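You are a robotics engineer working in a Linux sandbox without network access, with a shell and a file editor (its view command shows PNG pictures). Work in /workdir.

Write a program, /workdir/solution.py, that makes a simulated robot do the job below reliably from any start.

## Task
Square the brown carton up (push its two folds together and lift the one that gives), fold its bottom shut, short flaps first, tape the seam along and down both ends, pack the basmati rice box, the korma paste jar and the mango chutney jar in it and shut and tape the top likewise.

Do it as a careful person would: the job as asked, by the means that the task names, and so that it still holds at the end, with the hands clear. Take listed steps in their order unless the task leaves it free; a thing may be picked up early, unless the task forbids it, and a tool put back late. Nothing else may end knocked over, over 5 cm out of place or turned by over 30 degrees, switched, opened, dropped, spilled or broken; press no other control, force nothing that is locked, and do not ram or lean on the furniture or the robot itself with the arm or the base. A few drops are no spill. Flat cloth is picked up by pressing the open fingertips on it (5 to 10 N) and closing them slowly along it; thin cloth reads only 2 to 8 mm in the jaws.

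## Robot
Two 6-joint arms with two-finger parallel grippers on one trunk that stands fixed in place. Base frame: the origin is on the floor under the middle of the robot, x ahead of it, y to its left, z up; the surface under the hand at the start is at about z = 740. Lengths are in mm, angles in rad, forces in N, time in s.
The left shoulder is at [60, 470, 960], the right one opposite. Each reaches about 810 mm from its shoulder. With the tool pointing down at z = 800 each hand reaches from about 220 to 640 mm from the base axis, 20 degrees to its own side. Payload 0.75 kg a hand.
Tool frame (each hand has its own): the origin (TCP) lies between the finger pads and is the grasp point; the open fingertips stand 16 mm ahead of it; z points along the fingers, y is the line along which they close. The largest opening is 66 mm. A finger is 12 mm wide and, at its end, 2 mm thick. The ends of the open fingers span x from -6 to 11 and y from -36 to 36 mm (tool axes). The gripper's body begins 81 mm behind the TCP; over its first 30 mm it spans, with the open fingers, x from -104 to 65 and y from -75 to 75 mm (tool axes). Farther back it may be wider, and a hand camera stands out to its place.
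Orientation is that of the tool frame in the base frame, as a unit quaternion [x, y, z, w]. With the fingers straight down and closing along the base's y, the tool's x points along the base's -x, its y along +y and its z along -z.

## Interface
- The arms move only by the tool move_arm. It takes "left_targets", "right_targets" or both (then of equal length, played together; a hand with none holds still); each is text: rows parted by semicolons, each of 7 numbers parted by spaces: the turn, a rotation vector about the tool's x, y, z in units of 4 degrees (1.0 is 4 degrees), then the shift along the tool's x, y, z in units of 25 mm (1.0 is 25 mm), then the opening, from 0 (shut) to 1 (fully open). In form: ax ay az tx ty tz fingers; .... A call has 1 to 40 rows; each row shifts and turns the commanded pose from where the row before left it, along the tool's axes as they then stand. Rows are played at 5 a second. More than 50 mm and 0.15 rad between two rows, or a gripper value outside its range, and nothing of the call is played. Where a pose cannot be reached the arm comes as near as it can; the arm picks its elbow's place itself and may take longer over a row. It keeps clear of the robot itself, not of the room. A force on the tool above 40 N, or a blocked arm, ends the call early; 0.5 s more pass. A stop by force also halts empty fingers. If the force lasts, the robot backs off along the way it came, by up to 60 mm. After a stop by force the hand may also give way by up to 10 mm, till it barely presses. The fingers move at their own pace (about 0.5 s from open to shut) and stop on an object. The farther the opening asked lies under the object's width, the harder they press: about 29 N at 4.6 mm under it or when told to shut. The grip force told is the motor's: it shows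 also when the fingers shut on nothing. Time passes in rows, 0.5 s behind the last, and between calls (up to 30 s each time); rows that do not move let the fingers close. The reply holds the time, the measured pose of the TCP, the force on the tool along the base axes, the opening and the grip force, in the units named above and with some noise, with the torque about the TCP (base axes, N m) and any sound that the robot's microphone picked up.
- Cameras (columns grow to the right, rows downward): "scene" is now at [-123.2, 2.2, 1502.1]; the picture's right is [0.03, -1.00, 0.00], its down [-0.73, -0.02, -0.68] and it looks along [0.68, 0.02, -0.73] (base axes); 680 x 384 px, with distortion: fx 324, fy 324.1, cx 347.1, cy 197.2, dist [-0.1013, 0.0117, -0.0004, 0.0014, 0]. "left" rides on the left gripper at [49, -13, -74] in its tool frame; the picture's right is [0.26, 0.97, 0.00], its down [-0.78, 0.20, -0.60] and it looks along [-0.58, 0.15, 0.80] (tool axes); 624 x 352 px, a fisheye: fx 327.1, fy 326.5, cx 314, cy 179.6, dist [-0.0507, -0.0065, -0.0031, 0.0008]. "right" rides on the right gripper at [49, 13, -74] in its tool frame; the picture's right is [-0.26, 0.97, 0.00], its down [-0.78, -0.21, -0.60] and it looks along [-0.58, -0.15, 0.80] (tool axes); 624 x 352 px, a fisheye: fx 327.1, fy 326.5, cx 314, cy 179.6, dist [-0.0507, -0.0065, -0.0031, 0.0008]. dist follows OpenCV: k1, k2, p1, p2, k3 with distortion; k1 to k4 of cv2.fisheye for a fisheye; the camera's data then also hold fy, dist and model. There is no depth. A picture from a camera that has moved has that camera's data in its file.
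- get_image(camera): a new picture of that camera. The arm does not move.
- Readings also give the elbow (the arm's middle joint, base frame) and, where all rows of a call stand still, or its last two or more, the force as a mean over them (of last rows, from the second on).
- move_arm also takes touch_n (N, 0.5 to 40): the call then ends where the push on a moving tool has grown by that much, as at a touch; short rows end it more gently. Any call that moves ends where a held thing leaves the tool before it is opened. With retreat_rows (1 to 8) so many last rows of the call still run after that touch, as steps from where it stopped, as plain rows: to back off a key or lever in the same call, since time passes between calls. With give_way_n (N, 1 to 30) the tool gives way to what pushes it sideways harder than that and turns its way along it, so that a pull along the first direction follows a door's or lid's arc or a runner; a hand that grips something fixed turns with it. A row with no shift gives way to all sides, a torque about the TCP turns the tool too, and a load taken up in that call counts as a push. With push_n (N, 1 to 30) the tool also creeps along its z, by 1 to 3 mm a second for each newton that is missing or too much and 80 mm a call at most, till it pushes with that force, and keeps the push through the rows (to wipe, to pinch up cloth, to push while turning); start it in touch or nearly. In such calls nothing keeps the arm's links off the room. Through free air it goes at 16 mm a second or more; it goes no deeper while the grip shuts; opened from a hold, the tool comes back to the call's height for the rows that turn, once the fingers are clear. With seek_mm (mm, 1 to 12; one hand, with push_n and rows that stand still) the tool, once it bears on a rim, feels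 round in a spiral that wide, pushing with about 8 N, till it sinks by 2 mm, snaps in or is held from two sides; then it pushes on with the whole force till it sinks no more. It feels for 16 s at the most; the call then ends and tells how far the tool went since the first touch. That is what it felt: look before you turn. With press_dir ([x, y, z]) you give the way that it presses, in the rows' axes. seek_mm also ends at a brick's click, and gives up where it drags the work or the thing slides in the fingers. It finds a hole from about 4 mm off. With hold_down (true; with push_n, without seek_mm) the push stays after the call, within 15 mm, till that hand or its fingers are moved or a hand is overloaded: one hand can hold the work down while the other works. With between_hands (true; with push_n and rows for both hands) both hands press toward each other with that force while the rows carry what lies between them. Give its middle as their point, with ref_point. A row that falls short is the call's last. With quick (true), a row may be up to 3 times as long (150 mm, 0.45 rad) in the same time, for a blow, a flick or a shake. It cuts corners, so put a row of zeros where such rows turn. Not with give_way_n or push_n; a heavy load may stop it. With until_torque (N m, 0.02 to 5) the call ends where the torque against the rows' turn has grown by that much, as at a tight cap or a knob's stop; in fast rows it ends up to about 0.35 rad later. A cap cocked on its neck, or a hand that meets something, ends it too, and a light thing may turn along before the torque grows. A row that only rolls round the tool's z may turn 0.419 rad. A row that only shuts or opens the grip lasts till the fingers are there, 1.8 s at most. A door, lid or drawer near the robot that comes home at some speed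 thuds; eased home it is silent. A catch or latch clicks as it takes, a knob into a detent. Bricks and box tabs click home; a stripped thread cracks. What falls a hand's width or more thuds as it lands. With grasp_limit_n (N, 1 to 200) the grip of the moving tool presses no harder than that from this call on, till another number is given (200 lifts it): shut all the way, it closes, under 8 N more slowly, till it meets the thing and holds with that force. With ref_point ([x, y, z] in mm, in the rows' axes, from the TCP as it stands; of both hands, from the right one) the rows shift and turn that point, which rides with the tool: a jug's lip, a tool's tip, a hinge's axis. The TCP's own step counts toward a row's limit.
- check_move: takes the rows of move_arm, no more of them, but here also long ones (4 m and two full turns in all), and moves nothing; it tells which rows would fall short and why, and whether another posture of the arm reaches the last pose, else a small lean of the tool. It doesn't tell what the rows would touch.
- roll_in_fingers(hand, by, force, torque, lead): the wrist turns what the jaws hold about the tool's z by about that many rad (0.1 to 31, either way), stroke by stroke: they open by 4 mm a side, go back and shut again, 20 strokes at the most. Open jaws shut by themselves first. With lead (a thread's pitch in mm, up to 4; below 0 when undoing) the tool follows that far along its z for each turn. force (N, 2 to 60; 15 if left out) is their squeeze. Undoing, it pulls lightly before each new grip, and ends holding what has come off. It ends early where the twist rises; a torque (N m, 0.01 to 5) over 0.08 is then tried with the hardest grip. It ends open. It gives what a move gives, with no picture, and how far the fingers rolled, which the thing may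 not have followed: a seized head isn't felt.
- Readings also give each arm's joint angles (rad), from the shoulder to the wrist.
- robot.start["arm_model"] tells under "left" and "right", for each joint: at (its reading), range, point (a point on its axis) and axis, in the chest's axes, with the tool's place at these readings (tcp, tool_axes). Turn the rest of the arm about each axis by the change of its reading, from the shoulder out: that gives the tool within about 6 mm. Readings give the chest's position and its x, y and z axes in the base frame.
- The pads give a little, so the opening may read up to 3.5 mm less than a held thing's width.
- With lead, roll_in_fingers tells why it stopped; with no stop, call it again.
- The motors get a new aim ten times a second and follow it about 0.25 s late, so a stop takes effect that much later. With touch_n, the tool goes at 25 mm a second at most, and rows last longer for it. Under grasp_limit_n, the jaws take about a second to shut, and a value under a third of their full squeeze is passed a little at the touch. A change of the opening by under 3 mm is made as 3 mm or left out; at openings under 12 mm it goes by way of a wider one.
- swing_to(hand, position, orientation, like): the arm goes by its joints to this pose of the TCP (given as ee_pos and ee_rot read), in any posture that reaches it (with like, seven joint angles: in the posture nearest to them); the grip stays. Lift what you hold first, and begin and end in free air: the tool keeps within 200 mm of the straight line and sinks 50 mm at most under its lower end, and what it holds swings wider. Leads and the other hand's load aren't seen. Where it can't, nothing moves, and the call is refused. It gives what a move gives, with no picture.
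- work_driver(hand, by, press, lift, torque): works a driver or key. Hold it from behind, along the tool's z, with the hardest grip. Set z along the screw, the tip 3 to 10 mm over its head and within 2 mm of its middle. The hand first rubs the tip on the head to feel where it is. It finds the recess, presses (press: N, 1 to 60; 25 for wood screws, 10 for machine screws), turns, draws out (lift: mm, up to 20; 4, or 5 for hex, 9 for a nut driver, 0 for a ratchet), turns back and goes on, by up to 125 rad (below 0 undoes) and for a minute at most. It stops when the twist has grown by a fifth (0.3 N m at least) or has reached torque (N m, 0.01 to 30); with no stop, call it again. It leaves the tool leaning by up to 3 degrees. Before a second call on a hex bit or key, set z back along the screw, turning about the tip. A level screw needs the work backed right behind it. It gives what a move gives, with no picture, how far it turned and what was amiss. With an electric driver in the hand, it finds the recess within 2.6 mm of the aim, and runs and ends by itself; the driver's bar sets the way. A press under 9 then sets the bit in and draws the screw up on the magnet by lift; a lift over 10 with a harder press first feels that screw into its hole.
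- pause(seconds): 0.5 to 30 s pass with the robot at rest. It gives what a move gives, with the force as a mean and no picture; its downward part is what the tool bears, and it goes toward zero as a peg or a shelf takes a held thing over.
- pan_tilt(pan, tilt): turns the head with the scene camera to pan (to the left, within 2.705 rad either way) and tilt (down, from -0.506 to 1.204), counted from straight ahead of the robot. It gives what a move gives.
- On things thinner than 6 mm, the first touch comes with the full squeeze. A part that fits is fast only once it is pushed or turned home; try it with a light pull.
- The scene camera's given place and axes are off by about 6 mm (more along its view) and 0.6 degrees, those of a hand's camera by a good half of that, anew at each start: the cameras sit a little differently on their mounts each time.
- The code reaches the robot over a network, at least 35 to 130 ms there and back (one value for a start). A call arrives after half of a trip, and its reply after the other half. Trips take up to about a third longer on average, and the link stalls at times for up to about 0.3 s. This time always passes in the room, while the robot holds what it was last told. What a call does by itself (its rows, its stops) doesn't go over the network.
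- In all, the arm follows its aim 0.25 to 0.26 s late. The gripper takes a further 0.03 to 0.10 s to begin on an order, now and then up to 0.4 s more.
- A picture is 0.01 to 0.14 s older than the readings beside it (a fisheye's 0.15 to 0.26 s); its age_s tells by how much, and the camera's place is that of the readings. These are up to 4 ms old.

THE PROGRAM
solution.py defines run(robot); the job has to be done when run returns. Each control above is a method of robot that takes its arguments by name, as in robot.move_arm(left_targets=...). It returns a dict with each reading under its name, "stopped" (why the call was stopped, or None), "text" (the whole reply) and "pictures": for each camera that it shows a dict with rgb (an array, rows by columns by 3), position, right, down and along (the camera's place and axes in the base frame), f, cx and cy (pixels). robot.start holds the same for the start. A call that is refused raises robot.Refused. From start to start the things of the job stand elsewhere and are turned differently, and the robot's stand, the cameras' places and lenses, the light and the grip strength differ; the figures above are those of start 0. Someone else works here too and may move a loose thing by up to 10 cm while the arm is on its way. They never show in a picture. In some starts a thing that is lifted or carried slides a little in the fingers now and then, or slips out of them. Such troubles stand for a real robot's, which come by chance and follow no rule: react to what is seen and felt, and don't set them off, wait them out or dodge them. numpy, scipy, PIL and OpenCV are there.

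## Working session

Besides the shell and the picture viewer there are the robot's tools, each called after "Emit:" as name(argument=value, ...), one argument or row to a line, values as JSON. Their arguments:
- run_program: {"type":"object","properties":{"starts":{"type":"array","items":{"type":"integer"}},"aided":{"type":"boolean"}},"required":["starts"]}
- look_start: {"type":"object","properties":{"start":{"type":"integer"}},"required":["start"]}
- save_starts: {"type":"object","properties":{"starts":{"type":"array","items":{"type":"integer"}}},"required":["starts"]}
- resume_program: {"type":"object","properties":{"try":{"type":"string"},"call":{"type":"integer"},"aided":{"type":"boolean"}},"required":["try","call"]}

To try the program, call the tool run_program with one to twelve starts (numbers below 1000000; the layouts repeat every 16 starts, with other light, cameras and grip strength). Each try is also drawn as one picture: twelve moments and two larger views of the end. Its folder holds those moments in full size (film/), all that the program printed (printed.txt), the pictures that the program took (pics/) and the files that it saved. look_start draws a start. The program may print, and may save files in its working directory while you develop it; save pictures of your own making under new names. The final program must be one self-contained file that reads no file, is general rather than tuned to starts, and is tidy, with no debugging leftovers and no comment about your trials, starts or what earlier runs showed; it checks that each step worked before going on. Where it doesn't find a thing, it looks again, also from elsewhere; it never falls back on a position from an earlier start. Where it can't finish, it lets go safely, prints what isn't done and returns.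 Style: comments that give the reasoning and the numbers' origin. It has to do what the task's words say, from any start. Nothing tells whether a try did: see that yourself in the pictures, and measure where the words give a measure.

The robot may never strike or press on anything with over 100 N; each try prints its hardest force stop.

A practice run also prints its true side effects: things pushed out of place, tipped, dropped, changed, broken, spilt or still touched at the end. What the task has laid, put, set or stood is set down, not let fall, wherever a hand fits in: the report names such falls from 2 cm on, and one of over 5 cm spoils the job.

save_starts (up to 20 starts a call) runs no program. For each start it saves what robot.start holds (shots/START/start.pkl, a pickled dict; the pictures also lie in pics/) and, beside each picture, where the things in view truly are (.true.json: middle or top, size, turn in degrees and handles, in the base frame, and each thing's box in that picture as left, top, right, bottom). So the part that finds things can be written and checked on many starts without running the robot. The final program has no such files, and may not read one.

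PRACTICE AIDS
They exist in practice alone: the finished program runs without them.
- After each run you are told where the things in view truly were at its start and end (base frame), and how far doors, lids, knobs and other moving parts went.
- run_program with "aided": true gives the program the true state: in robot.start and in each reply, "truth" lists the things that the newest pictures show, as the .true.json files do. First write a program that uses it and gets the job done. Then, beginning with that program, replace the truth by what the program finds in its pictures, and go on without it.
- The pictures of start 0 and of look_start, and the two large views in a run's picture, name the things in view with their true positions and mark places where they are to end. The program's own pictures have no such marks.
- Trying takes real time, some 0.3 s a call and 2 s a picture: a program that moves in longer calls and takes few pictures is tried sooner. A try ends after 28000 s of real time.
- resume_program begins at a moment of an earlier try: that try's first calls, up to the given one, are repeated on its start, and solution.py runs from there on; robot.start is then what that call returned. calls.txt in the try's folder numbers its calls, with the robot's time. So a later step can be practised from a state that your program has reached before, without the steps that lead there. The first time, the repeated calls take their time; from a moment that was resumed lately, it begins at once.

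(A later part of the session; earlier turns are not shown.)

```bash
cd /workdir && sed -n 1,330p src/e_job.py
```

```text
# ------------------------------------------------------------------------------------------------
# The job
# ------------------------------------------------------------------------------------------------

# Where the carton is worked on. Only near this place and turn do both hands reach all its flaps
# and the tape gun both its end walls. The table's edge may be as far out as x = 300.
WORK = Frame((358, -50), 58)
LYING_AT = Frame((415, -85), 0)
STANDING_AT = Frame((352, -50), 0)
# What the carton and the left fingers sweep: while it lies, and while it is turned over.
SWEPT = ([LYING_AT.at(u, w, 0) for u in (-300, 135) for w in (-127, 127)] + [LYING_AT.at(240, 0, 0)]
         + [WORK.at(u, w, 0) for u in (-120, 120) for w in (-90, 170)])

MOST_TRIES = 8


def both(make):
    return {hand: make(hand, SIDE[hand]) for hand in HANDS}


def on_flap(hand, frame, outward, half, hinge, angle, radius, lean, camera, gap=6, aside=0):
    """Fingertips gap mm outside a flap that stands at an angle, radius mm from its hinge."""
    tip = (frame.c + outward * (half - radius * sin(angle) + gap * cos(angle))
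           + Z * (hinge + radius * cos(angle) + gap * sin(angle)) + aside)
    return fingers_at(hand, tip, outward, lean, camera)


def on_short_flap(hand, frame, stance, angle, radius, lean, push=0, camera=-135, **more):
    """Only turned by 45 degrees does the gripper fit between the long flaps."""
    outward = SIDE[hand] * frame.u
    pose = on_flap(hand, frame, outward, HALF_LONG, HINGE[stance] - SHORT_DROP, angle, radius, lean, camera, **more)
    return pose.shifted(overreach(hand, pose.p, -push * outward))


def on_long_flap(hand, frame, stance, angle, radius=60, gap=6, up=0):
    s = SIDE[hand]
    tip = frame.at(s * 18, s * (HALF_SHORT - radius * sin(angle) + gap * cos(angle)),
                   HINGE[stance] + radius * cos(angle) + gap * sin(angle) + up)
    return fingers_at(hand, tip, s * unit(WORK.u + 0.8 * WORK.w), 30, 180)


def pinching(frame, point, pitch, swung=0):
    """Jaws that close on a flap whose hinge runs along u, the fingers pitched down from w."""
    fingers = frame.w * cos(pitch) - Z * sin(pitch)
    return Pose(point, tool_axes(fingers, np.cross(frame.u, fingers)) @ turn(Y, swung))


class Job:
    """Chooses each step from what the eyes see, so a step that has failed comes up again by itself."""

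    def __init__(self, robot):
        self.arms = Arms(robot)
        self.eyes = Eyes(self.arms)
        self.carton = self.expected = Carton(LYING, Frame((420, -150), 0), 2, (0,) * 8)
        self.goods, self.parked, self.packed, self.taped = {}, {}, [], []
        self.handled, self.astray = None, {}       # the good that the left hand is at; where it lost others
        self.lying_at = LYING_AT
        self.good_rest = self.gun_rest = None      # where the thing in a hand goes back to
        self.gun_home, self.gun_moved = None, False
        self.roller = ROLLER
        self.creased = False                       # the short bottom flaps, since the long ones were last pushed
        self.tries = Counter()

    def expect(self, **changes):
        self.expected = self.expected._replace(**changes)

    def look(self, lost=False):
        self.carton = self.expected = self.eyes.carton(self.expected, self.carton, lost)
        return self.carton.frame

    def look_past_hands(self, **changes):
        self.carton = self.expected = self.eyes.carton_by_hands(self.carton._replace(**changes))
        return self.carton.frame

    def calibrate(self):
        self.eyes.calibrate(self.carton)

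    def confirm(self):
        """Just before the hands touch: nobody has moved the carton since their ways were planned."""
        if not self.eyes.carton_by_hands(self.carton, 110).frame.near(self.carton.frame, 14, 6):
            raise Setback("the carton has been moved")

    def to_do(self):
        jobs = [("tape the bottom", BOTTOM_UP in self.taped), *((f"pack the {name}", name in self.packed) for name in GOODS),
                ("tape the top", UPRIGHT in self.taped), ("put the tape gun back", not self.gun_moved)]
        return [job for job, done in jobs if not done]

    def next_step(self):
        carton = self.carton
        bottom, top = carton.flaps[:4], carton.flaps[4:]
        if not self.arms.offsets["left"].any() and self.tries["calibrate"] < 2:
            return self.calibrate
        if self.gun_moved and (self.tries["tidy_gun"] < 4 or UPRIGHT in self.taped):
            return self.tidy_gun
        if self.astray:
            return self.right_good
        if carton.stance == LYING:
            if carton.shear > 17:
                return self.stand_up
            self.goods = self.eyes.goods(GOODS, self.goods)
            if any(map(self.in_the_way, GOODS)):
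                return self.make_room
            # The right hand needs 395 mm between the front wall's middle and the tape gun.
            self.lying_at = Frame((LYING_AT.c[0], max(LYING_AT.c[1], self.eyes.gun().c[1] + 395)), 0)
            return self.open_up if carton.frame.near(self.lying_at, 22, 7) else self.fetch
        if BOTTOM_UP not in self.taped:
            if min(bottom[:2]) < 70 or (max(bottom[2:]) < 25 and not self.creased):
                return self.fold_short_bottom
            return self.fold_long_bottom if min(bottom[2:]) < 25 else self.taping_step()
        if carton.stance != UPRIGHT:
            return self.tip_over if carton.stance == BOTTOM_UP else self.set_upright
        if not self.packed and max(top) > -14 and self.tries["splay"] < 2:
            return self.splay
        self.goods = self.eyes.goods([name for name in GOODS if name not in self.packed], self.goods)
        if self.goods:
            return self.make_room if any(map(self.in_the_way, self.goods)) else self.pack
        return self.fold_top if min(top[2:]) < 22 else self.taping_step()

    def work(self):
        self.arms.call("pan_tilt", pan=-0.04, tilt=0.88)
        for hand in HANDS:
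            self.arms.put_at(hand, HOME[hand])
        self.go_on(lost=True)

    def go_on(self, lost):
        while self.to_do():
            name = "look"
            try:
                self.look(lost)
                step = self.next_step()
                name, lost = step.__name__, False
                self.count(name)
                step()
            except Setback as setback:
                print(f"{name}: {setback}")
                self.count("setback")
                self.stand_back()
                lost = True

    def count(self, name):
        self.tries[name] += 1
        if self.tries[name] > MOST_TRIES * (2 if name == "setback" else 1):
            raise GiveUp(f"too many tries at {name.replace('_', ' ')}")

    def put_back(self):
        arms = self.arms
        if self.gun_rest and arms.holds("right"):
            # Drawn straight up, the gun pulls any tape that it has laid across its blade.
            arms.glide({"right": arms.raised("right", TABLE + 400)}, step=12)
            self.put_gun_back()
        if self.good_rest and arms.holds("left"):
            self.put(*self.good_rest, TABLE + 280)

    def stand_back(self):
        """Puts back what the hands carry, at a second try if need be, lets go of the carton and takes the arms home."""
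        arms = self.arms
        for _ in range(2):
            with suppress(Setback):
                self.put_back()
        if self.handled:
            self.astray[self.handled] = level(arms.measured("left").p)
        self.handled = self.good_rest = self.gun_rest = None
        for hand in HANDS:
            with suppress(Setback):
                if arms.holds(hand):
                    arms.let_go({hand: min(1, (arms.width(hand) + 18) / OPENING)})
            with suppress(Setback):
                arms.glide({hand: arms.raised(hand, TABLE + 300)}, step=14)
        for hand in HANDS:
            with suppress(Setback):
                arms.put_at(hand, HOME[hand])

    # --- goods ---------------------------------------------------------------------------------

    @staticmethod
    def grip_on(name, good):
        p = vec(good.p[0], good.p[1], TABLE + 57)
        if name == RICE:
            pose = either_way("left", Pose(p, tool_axes(-Z, heading(good.yaw + 90))), 0)
        else:
            pose = Pose(p, tool_axes(-Z, np.cross(Z, p - SHOULDER["left"])))
        return pose

    def pick(self, name):
        """Takes a good from above; gives how the hand leans on it and how high above its foot the hand holds it."""
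        arms, good = self.arms, self.goods[name]
        self.handled, plain = name, self.grip_on(name, good)
        # Leaned about its fingertips, the hand keeps both of them as far from the top's edges as before.
        grip = within_reach("left", plain, pivot=TIP * Z)
        arms.swing({"left": within_reach("left", grip.shifted(190 * Z)).gripping(1)})
        for _ in range(3):
            hover = grip.shifted(Z * (48 + abs(grip.axes[2, 1]) * OPENING / 2))
            arms.glide({"left": hover}, step=20, rest=1)
            arms.settle({"left": hover.p})
            # Hand and camera share whatever error the calibration has left, so it drops out.
            guess, good = good, self.eyes.good_under_hand(name, good)
            plain = plain.turned(Z, good.yaw - guess.yaw if name == RICE else 0).shifted(level(good.p - guess.p))
            grip = within_reach("left", plain.shifted(np.clip(good.p[2], -8, 8) * Z), pivot=TIP * Z)
            if norm(level(good.p - guess.p)) < 20:
                break
        miss = grip.p - arms.measured("left").p
        arms.glide({"left": Pose(arms.aim["left"].p + level(miss), grip.axes)}, step=8)
        for share in (0.7, 0.3):
            arms.shift({"left": share * miss[2] * Z}, step=8, rest=1)
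            # In free air the hand hangs below its aim.
            if arms.measured("left").p[2] > arms.aim["left"].p[2] + 6:
                raise Setback(f"a finger stands on the {name}")
        arms.settle({"left": grip.p}, weights=(1, 1, 1))
        # The full squeeze, up to 33 N, can crush the rice's thin box.
        arms.grip({"left": 0}, 24 if name == RICE else FULL_GRIP)
        if not 36 < arms.width("left") < 58:
            raise Setback(f"the {name} is not in the jaws")
        held = arms.measured("left").p
        self.good_rest = Pose(level(held) + TABLE * Z, grip.axes), held[2] - TABLE
        return plain.axes.T @ grip.axes, held[2] - TABLE

    def put(self, foot, height, over, aside=np.zeros(3)):
        """Carries the good at the height over, lowers it so far aside of its place, slides it there and sets it down."""
        arms = self.arms
        # On a nearly straight arm, the joints' friction in a brisk lift can read as over 40 N.
        arms.glide({"left": arms.raised("left", over)}, step=15 if stretch("left", arms.aim["left"]) < 540 else 5)
        arms.swing({"left": within_reach("left", foot.shifted(aside + Z * (over - foot.p[2])))}, step=25, spin=6)
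        if self.in_carton(foot.p):
            self.confirm()

        def above(step):
            return within_reach("left", foot.shifted(step + height * Z), limit=FULL_STRETCH - 8)

        hover = above(aside + 75 * Z)
        arms.glide({"left": hover}, step=12, rest=1)
        arms.settle({"left": hover.p})
        low = arms.aim["left"].p - hover.p + 30 * Z
        arms.glide({"left": [above(low + aside), above(low)]}, step=8, rest=1)
        arms.set_down({"left": foot.p[2] + height})
        if arms.measured("left").p[2] > foot.p[2] + height + 22:
            raise Setback(f"the {self.handled} bears on something before it is down")
        self.good_rest = None
        arms.let_go({"left": (arms.width("left") + 11) / OPENING})
        arms.glide({"left": arms.raised("left", over)}, step=12)
        self.handled = None

    def in_carton(self, point):
        return self.carton.stance == UPRIGHT and (abs(self.carton.frame.local(point)[:2]) < (HALF_LONG, HALF_SHORT)).all()

    def right_good(self):
        """A good that has slipped or was missed may lie on its side. It stays astray till it is no longer seen lying."""
        name = next(iter(self.astray))
        place = self.eyes.strayed_to(name, self.astray.pop(name))
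        if self.in_carton(place):
            return self.packed.append(name)
        self.handled, self.goods[name] = name, self.goods[name]._replace(p=place)
        room = self.eyes.room(name, self.goods)
        good = self.eyes.lying(name, place)
        if good:
            ways = [heading(good.yaw + spin) for spin in ((90, -90) if name == RICE else (180,))]
            ends = good.p + 85 * np.array(ways)
            beyond_reach = np.maximum(0, np.linalg.norm(ends - level(SHOULDER["left"]), axis=1) - 560)
            way = ways[np.argmax(np.minimum(room(ends), 70) - beyond_reach / 2)]
            self.tip_up(name, good.p + LYING_HALF * way, way)
            self.astray[name] = good.p
        self.arms.put_at("left", HOME["left"])
        self.handled = None

    def tip_up(self, name, edge, way):
        """Two fingertips, astride a jar, press 10 mm from the top's edge and draw it over the lower one.

        A jar follows them slowly round its arc. The light box slides away instead, unless the stroke is brisk.
        """
        arms, across = self.arms, np.cross(Z, way)
        top, lean, step, *stages = ((45, 10, 49, (8, -4), (54, -16), (80, -13)) if name == RICE else
                                    (49, 20, 5, (8, -4), (20, -10), (30, -20), (40, -27), (58, -16)))
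        # On a stroke toward the trunk, the wrist stays back so that the gripper clears the base plate.
        lean += min(0, way[0]) * np.interp(edge[0], (270, 390), (40, 0))
        plain = either_way("left", Pose(edge + (TABLE + top + TIP) * Z, tool_axes(-Z, across), 28 / OPENING), 0)

        def at(ahead, up):
            return within_reach("left", plain.turned(across, lean, TIP * Z).shifted(ahead * way + up * Z), pivot=TIP * Z)

        hover = at(-10, 26)
        arms.swing({"left": at(-10, 110)})
        arms.glide({"left": hover}, step=15, rest=1)
        arms.settle({"left": hover.p})
        lead = arms.aim["left"].p - hover.p
        arms.glide({"left": at(-10, -4).shifted(lead)}, step=5, rest=1)
        arms.glide({"left": [at(*stage).shifted(lead) for stage in stages]}, step=step, rest=1)
        arms.glide({"left": arms.raised("left", TABLE + 200)}, step=12)

    def off_the_work(self, points):
        """How far each point lies outside what the work sweeps, the flat carton's present place included."""
        corners = SWEPT + [self.carton.frame.at(u, w, 0) for u, w in ((135, -127), (235, 0), (135, 127))
                           if self.carton.stance == LYING]
        hull = cv2.convexHull(np.float32(corners)[:, :2].copy())
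        return np.array([-cv2.pointPolygonTest(hull, (p[0], p[1]), True) for p in points])

    def too_far(self, name):
        """Only with the hand leaned can the arm reach it, and so it couldn't be put into the carton."""
        return stretch("left", self.grip_on(name, self.goods[name])) > STRETCH

    def in_the_way(self, name):
        good = self.goods[name]
        if name in self.parked and norm(good.p - self.parked[name].p) < 25:
            return False
        return self.too_far(name) or (self.carton.stance == LYING and
                                      self.off_the_work(discs(name, good.p, good.yaw)).min() < JAR_RADIUS + 22)

    def parking(self, name, room):
        """The roomiest spot near the work, and outside it, where the hand can take the thing from straight above."""
        x, y = np.mgrid[260:620:8, 100:520:8]
        spots = np.stack([x.ravel(), y.ravel(), 0 * x.ravel()], 1).astype(float)
        reach = np.linalg.norm(spots - level(SHOULDER["left"]), axis=1)
        spots = spots[(reach > 235) & (reach < 550)]
        best = None
        for yaw in (90, 135, 0) if name == RICE else (0,):
            outside = np.min([self.off_the_work(disc) for disc in discs(name, spots, yaw)], 0) - JAR_RADIUS
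            free = np.min([room(disc) for disc in discs(name, spots, yaw)], 0) - JAR_RADIUS
            cost = outside + 10 * np.maximum(0, 30 - free) + 40 * np.maximum(0, 36 - outside) + 1e5 * (free < 10)
            if name in self.parked:
                # It did not get or stay there, so another spot is better.
                cost += 300 * (np.linalg.norm(spots - self.parked[name].p, axis=1) < 40)
            if best is None or cost.min() < best[0]:
                best = cost.min(), Good(spots[cost.argmin()], yaw)
        if best[0] >= 1e4:
            raise Setback(f"there is no room to put the {name} aside")
        return best[1]

    def beyond_grasp(self, name):
        """Leaned sideways by more than 26 degrees, the open jaws no longer fit over it."""
        with suppress(Setback):
            return abs(within_reach("left", self.grip_on(name, self.goods[name]), pivot=TIP * Z).axes[2, 1]) > sin(26)
```

```bash
cd /workdir && ./bld final && wc solution.py && grep -n "print(" solution.py && sed -n 985,1086p src/e_job.py
```

```text
  2325  15509 121832 solution.py
1375:                print(f"{name}: {setback}")
2325:        print(f"Stopped: {reason}. Not done: {', '.join(job.to_do())}.")
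        self.put_gun_back()

    def note_tape(self):
        self.carton = self.expected = self.carton._replace(flaps=SHUT[self.carton.stance])
        self.taped.append(self.carton.stance)
        self.tries["tape"] = self.tries["tidy_gun"] = 0

    def taping_step(self):
        """The strip is good if it covers the seam and runs 36 mm, a third of the wall, or more down both ends."""
        seam, *ends = self.eyes.tape_on(self.carton)
        return self.note_tape if seam > 0.95 and min(ends) >= 36 else self.tape

    # --- turning over --------------------------------------------------------------------------

    def take_by_the_ends(self, w, z):
        """Squeezes the end walls between two fingertips, 17 mm of overreach giving about 10 N.

        Gives a function that moves the fingertips through stages of frame, w, z and gap from the walls.
        """
        arms, frame = self.arms, self.carton.frame

        def poses(frame, w, z, gap=-17):
            return both(lambda h, s: fingers_at(h, frame.at(s * (HALF_LONG + CARD + gap), w, z),
                                                frame.u if s > 0 else -unit(frame.u + 0.5 * frame.w),
                                                35, -90 if s > 0 else 180))

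        hover = poses(frame, w, z, 22)
        arms.come(hover, HINGE[self.carton.stance] + 100)
        arms.settle({h: pose.p for h, pose in hover.items()}, weights=(1, 1, 1), within=7)
        self.confirm()
        offset = {h: arms.aim[h].p - hover[h].p for h in HANDS}

        def through(*stages, **options):
            ways = [poses(*stage) for stage in stages]
            arms.glide({h: [way[h].shifted(offset[h]) for way in ways] for h in HANDS}, **options)
            kept_off = sum(SIDE[h] * frame.u @ (arms.measured(h).p - arms.aim[h].p) for h in HANDS)
            if len(stages[-1]) == 3 and kept_off < 17:
                raise Setback("the carton is not between the fingertips")

        through((frame, w, z), step=5, rest=2)
        return through

    def slide_home(self, mm=14, degrees=4):
        """Slides the carton back to its place when the work has pushed it so far off."""
        for _ in range(3):
            frame = self.carton.frame
            if frame.near(WORK, mm, degrees):
                return
            z = HINGE[self.carton.stance] - 22
            through = self.take_by_the_ends(0, z)
            self.expect(frame=WORK)
            through((WORK, 4, z), step=6, spin=2, rest=1)
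            through((WORK, 4, z, 25), step=7)
            self.arms.leave(HANDS, HINGE[self.carton.stance] + 100)
            self.look()

    def tip_over(self):
        """Lifted by two fingertips near its front wall, the carton swings that wall to the top."""
        frame, w, z = self.carton.frame, -60, TABLE + 113
        through = self.take_by_the_ends(w, z)
        self.expect(stance=ON_SIDE, frame=Frame(WORK.at(0, 35, 0), WORK.psi))
        through(*[(frame, w + dw, z + dz) for dw, dz in ((2, 15), (7, 30), (20, 50), (45, 72), (75, 85))], step=5, rest=2)
        through((WORK, 10, TABLE + 105 - w), (WORK, 10, TABLE + 78 - w), step=7, spin=2, rest=1)
        through((WORK, 10, TABLE + 80 - w, 25), step=8)
        self.arms.leave(HANDS, TABLE + 230)

    def set_upright(self):
        """The hand on the side of the opening, as a rule the right one, lifts the carton by its upper flap till it hangs."""
        arms, frame = self.arms, self.carton.frame
        hand, half_turn = ("right", 0) if frame.w @ WORK.w > 0 else ("left", 180)
        place = Frame(WORK.c, WORK.psi + half_turn)

        def pose(frame, w, z, pitch):
            p, axes, _ = pinching(frame, frame.at(0, w, z), pitch, -22)
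            return within_reach(hand, Pose(p, axes @ turn(Z, 180 - half_turn)), axes[:, 1])

        before = pose(frame, -HALF_WALL - 105, 912, 40).gripping(1)
        arms.swing({hand: pose(frame, -HALF_WALL - 110, 1000, 45).gripping(1)})
        arms.glide({hand: before}, step=20, rest=1)
        arms.settle({hand: before.p}, weights=(1, 1, 1))
        self.confirm()
        self.expect(stance=UPRIGHT, frame=WORK)
        arms.shift({hand: 48 * frame.w - 12 * Z}, step=10, rest=1)
        arms.grip({hand: 0})
        if arms.width(hand) < 1.5:
            raise Setback("the top flap is not in the jaws")
        # The carton is drawn to its place first, for the arm can lift it high enough only there.
        up = (-73, 903, 40), (-66, 950, 58), (-31, 1005, 80), (-36, 1015, 88)
        down = (-26, 980, 88), (23, 960, 86), (60, 930, 82), (77, 903, 77)
        arms.glide({hand: [pose(place, *stage) for stage in up]}, step=10, spin=4, rest=2)
        arms.glide({hand: [pose(place, *stage) for stage in down]}, step=8, rest=1)
        arms.let_go({hand: 0.6})
        arms.leave([hand], TABLE + 220)


def run(robot):
    job = Job(robot)
    try:
        job.work()
    except Exception as reason:     # whatever it is, the hands must not be left holding anything
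        job.stand_back()
        print(f"Stopped: {reason}. Not done: {', '.join(job.to_do())}.")
```

Emit:
run_program(
  starts=[184,185,186,187,188,189,190,191,192,193,194,195],
)

```text
start 184: the program ran to its end; ended at 1098 s after 517 calls; force stops 0; side effects: none; picture: runs/179_start184/film.png
truly, at the start (base frame, mm): basmati rice box middle [599.0, 126.0, 773.0], turned 9.0 degrees; brown carton inside top [396.0, -111.0, 818.0], turned -117.0 degrees; korma paste jar middle [477.0, 81.0, 773.0], turned 10.0 degrees; mango chutney jar middle [314.0, 87.0, 773.0], turned -32.0 degrees; lid middle [314.0, 87.0, 802.0], turned -32.0 degrees; lid middle [477.0, 81.0, 802.0], turned 10.0 degrees; brown carton back bottom flap middle [288.0, -224.0, 751.0], turned to 0.0 degrees (shut 90.0, open 0.0); brown carton front bottom flap middle [357.0, -90.0, 742.0], turned to 0.0 degrees (shut 90.0, open 0.0); brown carton left bottom flap middle [376.0, -61.0, 748.0], turned to 0.0 degrees (shut 90.0, open 0.0); brown carton back wall middle [367.0, -264.0, 751.0], turned to 178.0 degrees (shut 90.0, open 0.0); brown carton left wall middle [452.0, -100.0, 748.0], turned to 2.0 degrees (shut 90.0, open 0.0); gold star middle [445.0, 295.0, 777.0], turned -90.0 degrees; brown carton back top flap middle [446.0, -305.0, 751.0], turned to 0.0 degrees (shut 90.0, open 0.0); wooden bead middle [380.0, 356.0, 752.0], turned 90.0 degrees; brown carton front top flap middle [515.0, -172.0, 742.0], turned to 0.0 degrees (shut 90.0, open 0.0); brown carton left top flap middle [527.0, -139.0, 748.0], turned to 0.0 degrees (shut 90.0, open 0.0)
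truly, at the end (base frame, mm): brown carton middle [399.0, 9.0, 792.0], turned -32.0 degrees; wooden bead middle [380.0, 480.0, 752.0], turned 90.0 degrees; wooden bead middle [380.0, 418.0, 752.0], turned 90.0 degrees; wooden bead middle [380.0, 356.0, 752.0], turned 90.0 degrees; wooden bead middle [442.0, 449.0, 752.0], turned 90.0 degrees; red tape gun middle [445.0, -497.0, 769.0], turned 16.0 degrees; wooden bead middle [442.0, 387.0, 752.0], turned 90.0 degrees; gold star middle [445.0, 295.0, 777.0], turned -90.0 degrees; red candle middle [532.0, 458.0, 773.0], turned 90.0 degrees; white candle middle [532.0, 413.0, 773.0], turned 90.0 degrees; white candle middle [532.0, 368.0, 773.0], turned 90.0 degrees; red candle middle [532.0, 323.0, 773.0], turned 90.0 degrees; red candle middle [577.0, 458.0, 773.0], turned 90.0 degrees; red tree stand middle [485.0, 660.0, 855.0], turned -90.0 degrees; red candle middle [577.0, 413.0, 773.0], turned 90.0 degrees; candle holder middle [555.0, 390.0, 748.0], turned -90.0 degrees
truly, parts that move: brown carton back bottom flap turns from 90 (shut) to 0 (open) degrees: 0 at the start, -3.2 to 90.6 on the way, 90 at the end; brown carton front bottom flap turns from 90 (shut) to 0 (open) degrees: 0 at the start, -0.4 to 90.6 on the way, 90 at the end; brown carton left bottom flap turns from 90 (shut) to 0 (open) degrees: 0 at the start, -0.5 to 150.7 on the way, 89.9 at the end; brown carton back wall turns from 90 (shut) to 0 (open) degrees: 178 at the start, 45 to 178 on the way, 90.6 at the end; brown carton left wall turns from 90 (shut) to 0 (open) degrees: 2 at the start, 2 to 135 on the way, 89.4 at the end; brown carton back top flap turns from 90 (shut) to 0 (open) degrees: 0 at the start, -78 to 90.8 on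 the way, 90.2 at the end; brown carton front top flap turns from 90 (shut) to 0 (open) degrees: 0 at the start, -76.4 to 90.4 on the way, 90.3 at the end; brown carton left top flap turns from 90 (shut) to 0 (open) degrees: 0 at the start, -70.9 to 108.6 on the way, 90 at the end

start 185: the program ran to its end; ended at 1117 s after 513 calls; force stops 0; side effects: none; picture: runs/179_start185/film.png
truly, at the start (base frame, mm): basmati rice box middle [588.0, 188.0, 773.0], turned -128.0 degrees; brown carton inside top [424.0, -82.0, 818.0], turned -109.0 degrees; korma paste jar middle [471.0, 199.0, 773.0], turned 116.0 degrees; mango chutney jar middle [387.0, 139.0, 773.0], turned -82.0 degrees; lid middle [387.0, 139.0, 802.0], turned -82.0 degrees; lid middle [471.0, 199.0, 802.0], turned 116.0 degrees; brown carton front bottom flap middle [382.0, -67.0, 742.0], turned to 0.0 degrees (shut 90.0, open 0.0); brown carton back bottom flap middle [333.0, -209.0, 751.0], turned to 0.0 degrees (shut 90.0, open 0.0); brown carton left bottom flap middle [398.0, -35.0, 748.0], turned to 0.0 degrees (shut 90.0, open 0.0); brown carton left wall middle [478.0, -63.0, 748.0], turned to 2.0 degrees (shut 90.0, open 0.0); brown carton back wall middle [417.0, -238.0, 751.0], turned to 178.0 degrees (shut 90.0, open 0.0); gold star middle [445.0, 395.0, 777.0], turned -90.0 degrees; brown carton left top flap middle [558.0, -91.0, 748.0], turned to 0.0 degrees (shut 90.0, open 0.0); brown carton front top flap middle [550.0, -126.0, 742.0], turned to 0.0 degrees (shut 90.0, open 0.0); brown carton back top flap middle [501.0, -267.0, 751.0], turned to 0.0 degrees (shut 90.0, open 0.0); wooden bead middle [380.0, 456.0, 752.0], turned 90.0 degrees
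truly, at the end (base frame, mm): brown carton middle [389.0, 29.0, 792.0], turned -30.0 degrees; wooden bead middle [380.0, 456.0, 752.0], turned 90.0 degrees; wooden bead middle [380.0, 518.0, 752.0], turned 90.0 degrees; gold star middle [445.0, 395.0, 777.0], turned -90.0 degrees; wooden bead middle [380.0, 580.0, 752.0], turned 90.0 degrees; wooden bead middle [442.0, 487.0, 752.0], turned 90.0 degrees; red tape gun middle [459.0, -456.0, 769.0], turned 16.0 degrees; wooden bead middle [442.0, 549.0, 752.0], turned 90.0 degrees; white candle middle [532.0, 468.0, 773.0], turned 90.0 degrees; white candle middle [532.0, 513.0, 773.0], turned 90.0 degrees; red candle middle [532.0, 423.0, 773.0], turned 90.0 degrees; red candle middle [532.0, 558.0, 773.0], turned 90.0 degrees; white candle middle [577.0, 468.0, 773.0], turned 90.0 degrees; red candle middle [577.0, 513.0, 773.0], turned 90.0 degrees; candle holder middle [555.0, 490.0, 748.0], turned -90.0 degrees; white candle middle [577.0, 423.0, 773.0], turned 90.0 degrees
truly, parts that move: brown carton front bottom flap turns from 90 (shut) to 0 (open) degrees: 0 at the start, -0.5 to 90.6 on the way, 90 at the end; brown carton back bottom flap turns from 90 (shut) to 0 (open) degrees: 0 at the start, -2.9 to 90.6 on the way, 90 at the end; brown carton left bottom flap turns from 90 (shut) to 0 (open) degrees: 0 at the start, 0 to 150.9 on the way, 89.9 at the end; brown carton left wall turns from 90 (shut) to 0 (open) degrees: 2 at the start, 2 to 135 on the way, 88.5 at the end; brown carton back wall turns from 90 (shut) to 0 (open) degrees: 178 at the start, 45 to 178 on the way, 91.5 at the end; brown carton left top flap turns from 90 (shut) to 0 (open) degrees: 0 at the start, -71.1 to 110.1 on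 the way, 90 at the end; brown carton front top flap turns from 90 (shut) to 0 (open) degrees: 0 at the start, -73.8 to 90.3 on the way, 90.3 at the end; brown carton back top flap turns from 90 (shut) to 0 (open) degrees: 0 at the start, -80.3 to 90.4 on the way, 90.2 at the end
tape: stopped in row 3 (right hand): the held thing left the tool; the commanded pose is now the measured one

start 186: the program ran to its end; ended at 1076 s after 499 calls; force stops 0; side effects: none; picture: runs/179_start186/film.png
truly, at the start (base frame, mm): basmati rice box middle [572.0, 280.0, 773.0], turned 40.0 degrees; brown carton inside top [400.0, -55.0, 818.0], turned -90.0 degrees; korma paste jar middle [610.0, 165.0, 773.0], turned 123.0 degrees; mango chutney jar middle [447.0, 241.0, 773.0], turned -113.0 degrees; lid middle [447.0, 241.0, 802.0], turned -113.0 degrees; brown carton left bottom flap middle [360.0, -20.0, 748.0], turned to 0.0 degrees (shut 90.0, open 0.0); brown carton front bottom flap middle [356.0, -55.0, 742.0], turned to 0.0 degrees (shut 90.0, open 0.0); brown carton back bottom flap middle [356.0, -205.0, 751.0], turned to 0.0 degrees (shut 90.0, open 0.0); brown carton left wall middle [445.0, -20.0, 748.0], turned to 2.0 degrees (shut 90.0, open 0.0); brown carton back wall middle [445.0, -205.0, 751.0], turned to 178.0 degrees (shut 90.0, open 0.0); brown carton left top flap middle [530.0, -20.0, 748.0], turned to 0.0 degrees (shut 90.0, open 0.0); brown carton front top flap middle [534.0, -55.0, 742.0], turned to 0.0 degrees (shut 90.0, open 0.0); gold star middle [445.0, 395.0, 777.0], turned -90.0 degrees; lid middle [610.0, 165.0, 802.0], turned 123.0 degrees; brown carton back top flap middle [534.0, -205.0, 751.0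], turned to 0.0 degrees (shut 90.0, open 0.0); wooden bead middle [380.0, 456.0, 752.0], turned 90.0 degrees
truly, at the end (base frame, mm): brown carton middle [391.0, 18.0, 792.0], turned -31.0 degrees; wooden bead middle [380.0, 456.0, 752.0], turned 90.0 degrees; wooden bead middle [380.0, 518.0, 752.0], turned 90.0 degrees; gold star middle [445.0, 395.0, 777.0], turned -90.0 degrees; wooden bead middle [380.0, 580.0, 752.0], turned 90.0 degrees; wooden bead middle [442.0, 487.0, 752.0], turned 90.0 degrees; wooden bead middle [442.0, 549.0, 752.0], turned 90.0 degrees; red tape gun middle [467.0, -467.0, 769.0], turned 11.0 degrees; white candle middle [532.0, 468.0, 773.0], turned 90.0 degrees; white candle middle [532.0, 513.0, 773.0], turned 90.0 degrees; red candle middle [532.0, 423.0, 773.0], turned 90.0 degrees; red candle middle [532.0, 558.0, 773.0], turned 90.0 degrees; white candle middle [577.0, 468.0, 773.0], turned 90.0 degrees; red candle middle [577.0, 513.0, 773.0], turned 90.0 degrees; white candle middle [577.0, 423.0, 773.0], turned 90.0 degrees; candle holder middle [555.0, 490.0, 748.0], turned -90.0 degrees
truly, parts that move: brown carton left bottom flap turns from 90 (shut) to 0 (open) degrees: 0 at the start, 0 to 150 on the way, 89.8 at the end; brown carton front bottom flap turns from 90 (shut) to 0 (open) degrees: 0 at the start, -0.5 to 90.3 on the way, 90 at the end; brown carton back bottom flap turns from 90 (shut) to 0 (open) degrees: 0 at the start, -3.1 to 90.3 on the way, 90 at the end; brown carton left wall turns from 90 (shut) to 0 (open) degrees: 2 at the start, 2 to 135 on the way, 87.4 at the end; brown carton back wall turns from 90 (shut) to 0 (open) degrees: 178 at the start, 45 to 178 on the way, 92.6 at the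 end; brown carton left top flap turns from 90 (shut) to 0 (open) degrees: 0 at the start, -75.5 to 110.2 on the way, 90 at the end; brown carton front top flap turns from 90 (shut) to 0 (open) degrees: 0 at the start, -75.7 to 90.3 on the way, 90.3 at the end; brown carton back top flap turns from 90 (shut) to 0 (open) degrees: 0 at the start, -77.2 to 90.4 on the way, 90.2 at the end
make_room: stopped in row 17 (left hand): the held thing left the tool; the commanded pose is now the measured one

start 187: the program ran to its end; ended at 1033 s after 467 calls; force stops 0; side effects: none; picture: runs/179_start187/film.png
truly, at the start (base frame, mm): brown carton middle [362.0, -162.0, 742.0], turned -69.0 degrees; basmati rice box middle [507.0, 96.0, 773.0], turned 36.0 degrees; brown carton inside top [320.0, -178.0, 818.0], turned -69.0 degrees; korma paste jar middle [386.0, 29.0, 773.0], turned -58.0 degrees; mango chutney jar middle [531.0, 242.0, 773.0], turned -148.0 degrees; lid middle [386.0, 29.0, 802.0], turned -58.0 degrees; brown carton left wall middle [349.0, -129.0, 748.0], turned to 2.0 degrees (shut 90.0, open 0.0); brown carton left bottom flap middle [270.0, -159.0, 748.0], turned to 0.0 degrees (shut 90.0, open 0.0); brown carton front bottom flap middle [279.0, -194.0, 742.0], turned to 0.0 degrees (shut 90.0, open 0.0); brown carton back wall middle [415.0, -302.0, 751.0], turned to 178.0 degrees (shut 90.0, open 0.0); brown carton left top flap middle [429.0, -99.0, 748.0], turned to 0.0 degrees (shut 90.0, open 0.0); brown carton front top flap middle [445.0, -130.0, 742.0], turned to 0.0 degrees (shut 90.0, open 0.0); brown carton back bottom flap middle [332.0, -334.0, 751.0], turned to 0.0 degrees (shut 90.0, open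 0.0); brown carton back top flap middle [498.0, -270.0, 751.0], turned to 0.0 degrees (shut 90.0, open 0.0); lid middle [531.0, 242.0, 802.0], turned -148.0 degrees; gold star middle [445.0, 295.0, 777.0], turned -90.0 degrees
truly, at the end (base frame, mm): brown carton middle [389.0, 29.0, 792.0], turned -29.0 degrees; wooden bead middle [380.0, 480.0, 752.0], turned 90.0 degrees; wooden bead middle [380.0, 418.0, 752.0], turned 90.0 degrees; wooden bead middle [380.0, 356.0, 752.0], turned 90.0 degrees; wooden bead middle [442.0, 449.0, 752.0], turned 90.0 degrees; wooden bead middle [442.0, 387.0, 752.0], turned 90.0 degrees; red tape gun middle [491.0, -540.0, 769.0], turned 1.0 degrees; gold star middle [445.0, 295.0, 777.0], turned -90.0 degrees; red candle middle [532.0, 458.0, 773.0], turned 90.0 degrees; white candle middle [532.0, 413.0, 773.0], turned 90.0 degrees; white candle middle [532.0, 368.0, 773.0], turned 90.0 degrees; red tree stand middle [485.0, 660.0, 855.0], turned -90.0 degrees; red candle middle [532.0, 323.0, 773.0], turned 90.0 degrees; red candle middle [577.0, 458.0, 773.0], turned 90.0 degrees; red candle middle [577.0, 413.0, 773.0], turned 90.0 degrees; candle holder middle [555.0, 390.0, 748.0], turned -90.0 degrees
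truly, parts that move: brown carton left wall turns from 90 (shut) to 0 (open) degrees: 2 at the start, 2 to 135 on the way, 87.4 at the end; brown carton left bottom flap turns from 90 (shut) to 0 (open) degrees: 0 at the start, -0.3 to 150.5 on the way, 89.9 at the end; brown carton front bottom flap turns from 90 (shut) to 0 (open) degrees: 0 at the start, -1 to 90.5 on the way, 90 at the end; brown carton back wall turns from 90 (shut) to 0 (open) degrees: 178 at the start, 45 to 178 on the way, 92.6 at the end; brown carton left top flap turns from 90 (shut) to 0 (open) degrees: 0 at the start, -73.1 to 109.5 on the way, 90 at the end; brown carton front top flap turns from 90 (shut) to 0 (open) degrees: 0 at the start, -74.3 to 90.3 on the way, 90.3 at the end; brown carton back bottom flap turns from 90 (shut) to 0 (open) degrees: 0 at the start, -2.7 to 90.5 on the way, 90 at the end; brown carton back top flap turns from 90 (shut) to 0 (open) degrees: 0 at the start, -78.6 to 90.4 on the way, 90.2 at the end

start 188: the program ran to its end; ended at 1021 s after 473 calls; force stops 0; side effects: none; picture: runs/179_start188/film.png
truly, at the start (base frame, mm): brown carton middle [445.0, -205.0, 742.0], turned -90.0 degrees; basmati rice box middle [308.0, 101.0, 773.0], turned 82.0 degrees; brown carton inside top [400.0, -205.0, 818.0], turned -90.0 degrees; korma paste jar middle [505.0, 160.0, 773.0], turned 32.0 degrees; mango chutney jar middle [455.0, 0.0, 773.0], turned -84.0 degrees; lid middle [455.0, 0.0, 802.0], turned -84.0 degrees; lid middle [505.0, 160.0, 802.0], turned 32.0 degrees; brown carton back wall middle [445.0, -355.0, 751.0], turned to 178.0 degrees (shut 90.0, open 0.0); brown carton left wall middle [445.0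, -170.0, 748.0], turned to 2.0 degrees (shut 90.0, open 0.0); brown carton back bottom flap middle [356.0, -355.0, 751.0], turned to 0.0 degrees (shut 90.0, open 0.0); brown carton front bottom flap middle [356.0, -205.0, 742.0], turned to 0.0 degrees (shut 90.0, open 0.0); brown carton back top flap middle [534.0, -355.0, 751.0], turned to 0.0 degrees (shut 90.0, open 0.0); brown carton left bottom flap middle [360.0, -170.0, 748.0], turned to 0.0 degrees (shut 90.0, open 0.0); brown carton front top flap middle [534.0, -205.0, 742.0], turned to 0.0 degrees (shut 90.0, open 0.0); brown carton left top flap middle [530.0, -170.0, 748.0], turned to 0.0 degrees (shut 90.0, open 0.0); gold star middle [445.0, 245.0, 777.0], turned -90.0 degrees
truly, at the end (base frame, mm): brown carton middle [398.0, 14.0, 792.0], turned -33.0 degrees; wooden bead middle [380.0, 430.0, 752.0], turned 90.0 degrees; wooden bead middle [380.0, 368.0, 752.0], turned 90.0 degrees; wooden bead middle [442.0, 399.0, 752.0], turned 90.0 degrees; wooden bead middle [380.0, 306.0, 752.0], turned 90.0 degrees; wooden bead middle [442.0, 337.0, 752.0], turned 90.0 degrees; red tape gun middle [459.0, -626.0, 769.0], turned 14.0 degrees; red candle middle [532.0, 408.0, 773.0], turned 90.0 degrees; red tree stand middle [485.0, 610.0, 855.0], turned -90.0 degrees; white candle middle [532.0, 363.0, 773.0], turned 90.0 degrees; gold star middle [445.0, 245.0, 777.0], turned -90.0 degrees; white candle middle [532.0, 318.0, 773.0], turned 90.0 degrees; red candle middle [577.0, 408.0, 773.0], turned 90.0 degrees; red candle middle [577.0, 363.0, 773.0], turned 90.0 degrees; red candle middle [532.0, 273.0, 773.0], turned 90.0 degrees; candle holder middle [555.0, 340.0, 748.0], turned -90.0 degrees
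truly, parts that move: brown carton back wall turns from 90 (shut) to 0 (open) degrees: 178 at the start, 45 to 178 on the way, 90.9 at the end; brown carton left wall turns from 90 (shut) to 0 (open) degrees: 2 at the start, 2 to 135 on the way, 89.1 at the end; brown carton back bottom flap turns from 90 (shut) to 0 (open) degrees: 0 at the start, -3 to 90.6 on the way, 90 at the end; brown carton front bottom flap turns from 90 (shut) to 0 (open) degrees: 0 at the start, 0 to 90.6 on the way, 90 at the end; brown carton back top flap turns from 90 (shut) to 0 (open) degrees: 0 at the start, -80.3 to 90.5 on the way, 90.2 at the end; brown carton left bottom flap turns from 90 (shut) to 0 (open) degrees: 0 at the start, 0 to 149.8 on the way, 90 at the end; brown carton front top flap turns from 90 (shut) to 0 (open) degrees: 0 at the start, -67.4 to 90.3 on the way, 90.3 at the end; brown carton left top flap turns from 90 (shut) to 0 (open) degrees: 0 at the start, -72.3 to 110 on the way, 90 at the end

start 189: the program ran to its end; ended at 1107 s after 502 calls; force stops 0; side effects: none; picture: runs/179_start189/film.png
truly, at the start (base frame, mm): brown carton middle [445.0, -55.0, 742.0], turned -90.0 degrees; basmati rice box middle [524.0, 259.0, 773.0], turned -13.0 degrees; brown carton inside top [400.0, -55.0, 818.0], turned -90.0 degrees; korma paste jar middle [334.0, 209.0, 773.0], turned 10.0 degrees; mango chutney jar middle [411.0, 149.0, 773.0], turned 102.0 degrees; brown carton left bottom flap middle [360.0, -20.0, 748.0], turned to 0.0 degrees (shut 90.0, open 0.0); brown carton front bottom flap middle [356.0, -55.0, 742.0], turned to 0.0 degrees (shut 90.0, open 0.0); brown carton left wall middle [445.0, -20.0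, 748.0], turned to 2.0 degrees (shut 90.0, open 0.0); lid middle [334.0, 209.0, 802.0], turned 10.0 degrees; lid middle [411.0, 149.0, 802.0], turned 102.0 degrees; brown carton back bottom flap middle [356.0, -205.0, 751.0], turned to 0.0 degrees (shut 90.0, open 0.0); brown carton back wall middle [445.0, -205.0, 751.0], turned to 178.0 degrees (shut 90.0, open 0.0); brown carton left top flap middle [530.0, -20.0, 748.0], turned to 0.0 degrees (shut 90.0, open 0.0); brown carton front top flap middle [534.0, -55.0, 742.0], turned to 0.0 degrees (shut 90.0, open 0.0); brown carton back top flap middle [534.0, -205.0, 751.0], turned to 0.0 degrees (shut 90.0, open 0.0); gold star middle [445.0, 395.0, 777.0], turned -90.0 degrees
truly, at the end (base frame, mm): brown carton middle [392.0, 14.0, 792.0], turned -32.0 degrees; wooden bead middle [380.0, 456.0, 752.0], turned 90.0 degrees; wooden bead middle [380.0, 518.0, 752.0], turned 90.0 degrees; gold star middle [445.0, 395.0, 777.0], turned -90.0 degrees; wooden bead middle [380.0, 580.0, 752.0], turned 90.0 degrees; wooden bead middle [442.0, 487.0, 752.0], turned 90.0 degrees; red tape gun middle [462.0, -468.0, 769.0], turned 11.0 degrees; wooden bead middle [442.0, 549.0, 752.0], turned 90.0 degrees; white candle middle [532.0, 468.0, 773.0], turned 90.0 degrees; white candle middle [532.0, 513.0, 773.0], turned 90.0 degrees; red candle middle [532.0, 423.0, 773.0], turned 90.0 degrees; red candle middle [532.0, 558.0, 773.0], turned 90.0 degrees; white candle middle [577.0, 468.0, 773.0], turned 90.0 degrees; red candle middle [577.0, 513.0, 773.0], turned 90.0 degrees; white candle middle [577.0, 423.0, 773.0], turned 90.0 degrees; candle holder middle [555.0, 490.0, 748.0], turned -90.0 degrees
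truly, parts that move: brown carton left bottom flap turns from 90 (shut) to 0 (open) degrees: 0 at the start, 0 to 150.5 on the way, 89.7 at the end; brown carton front bottom flap turns from 90 (shut) to 0 (open) degrees: 0 at the start, 0 to 90.5 on the way, 90 at the end; brown carton left wall turns from 90 (shut) to 0 (open) degrees: 2 at the start, 2 to 135 on the way, 87.5 at the end; brown carton back bottom flap turns from 90 (shut) to 0 (open) degrees: 0 at the start, -2.9 to 90.5 on the way, 90 at the end; brown carton back wall turns from 90 (shut) to 0 (open) degrees: 178 at the start, 45 to 178 on the way, 92.5 at the end; brown carton left top flap turns from 90 (shut) to 0 (open) degrees: 0 at the start, -72.3 to 108.5 on the way, 90 at the end; brown carton front top flap turns from 90 (shut) to 0 (open) degrees: 0 at the start, -75.2 to 90.3 on the way, 90.3 at the end; brown carton back top flap turns from 90 (shut) to 0 (open) degrees: 0 at the start, -79.4 to 90.4 on the way, 90.2 at the end
tape: stopped in row 7 (right hand): the held thing left the tool; the commanded pose is now the measured one
tape: stopped in row 6 (right hand): the held thing left the tool; the commanded pose is now the measured one

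start 190: the program ran to its end; ended at 1044 s after 480 calls; force stops 0; side effects: none; picture: runs/179_start190/film.png
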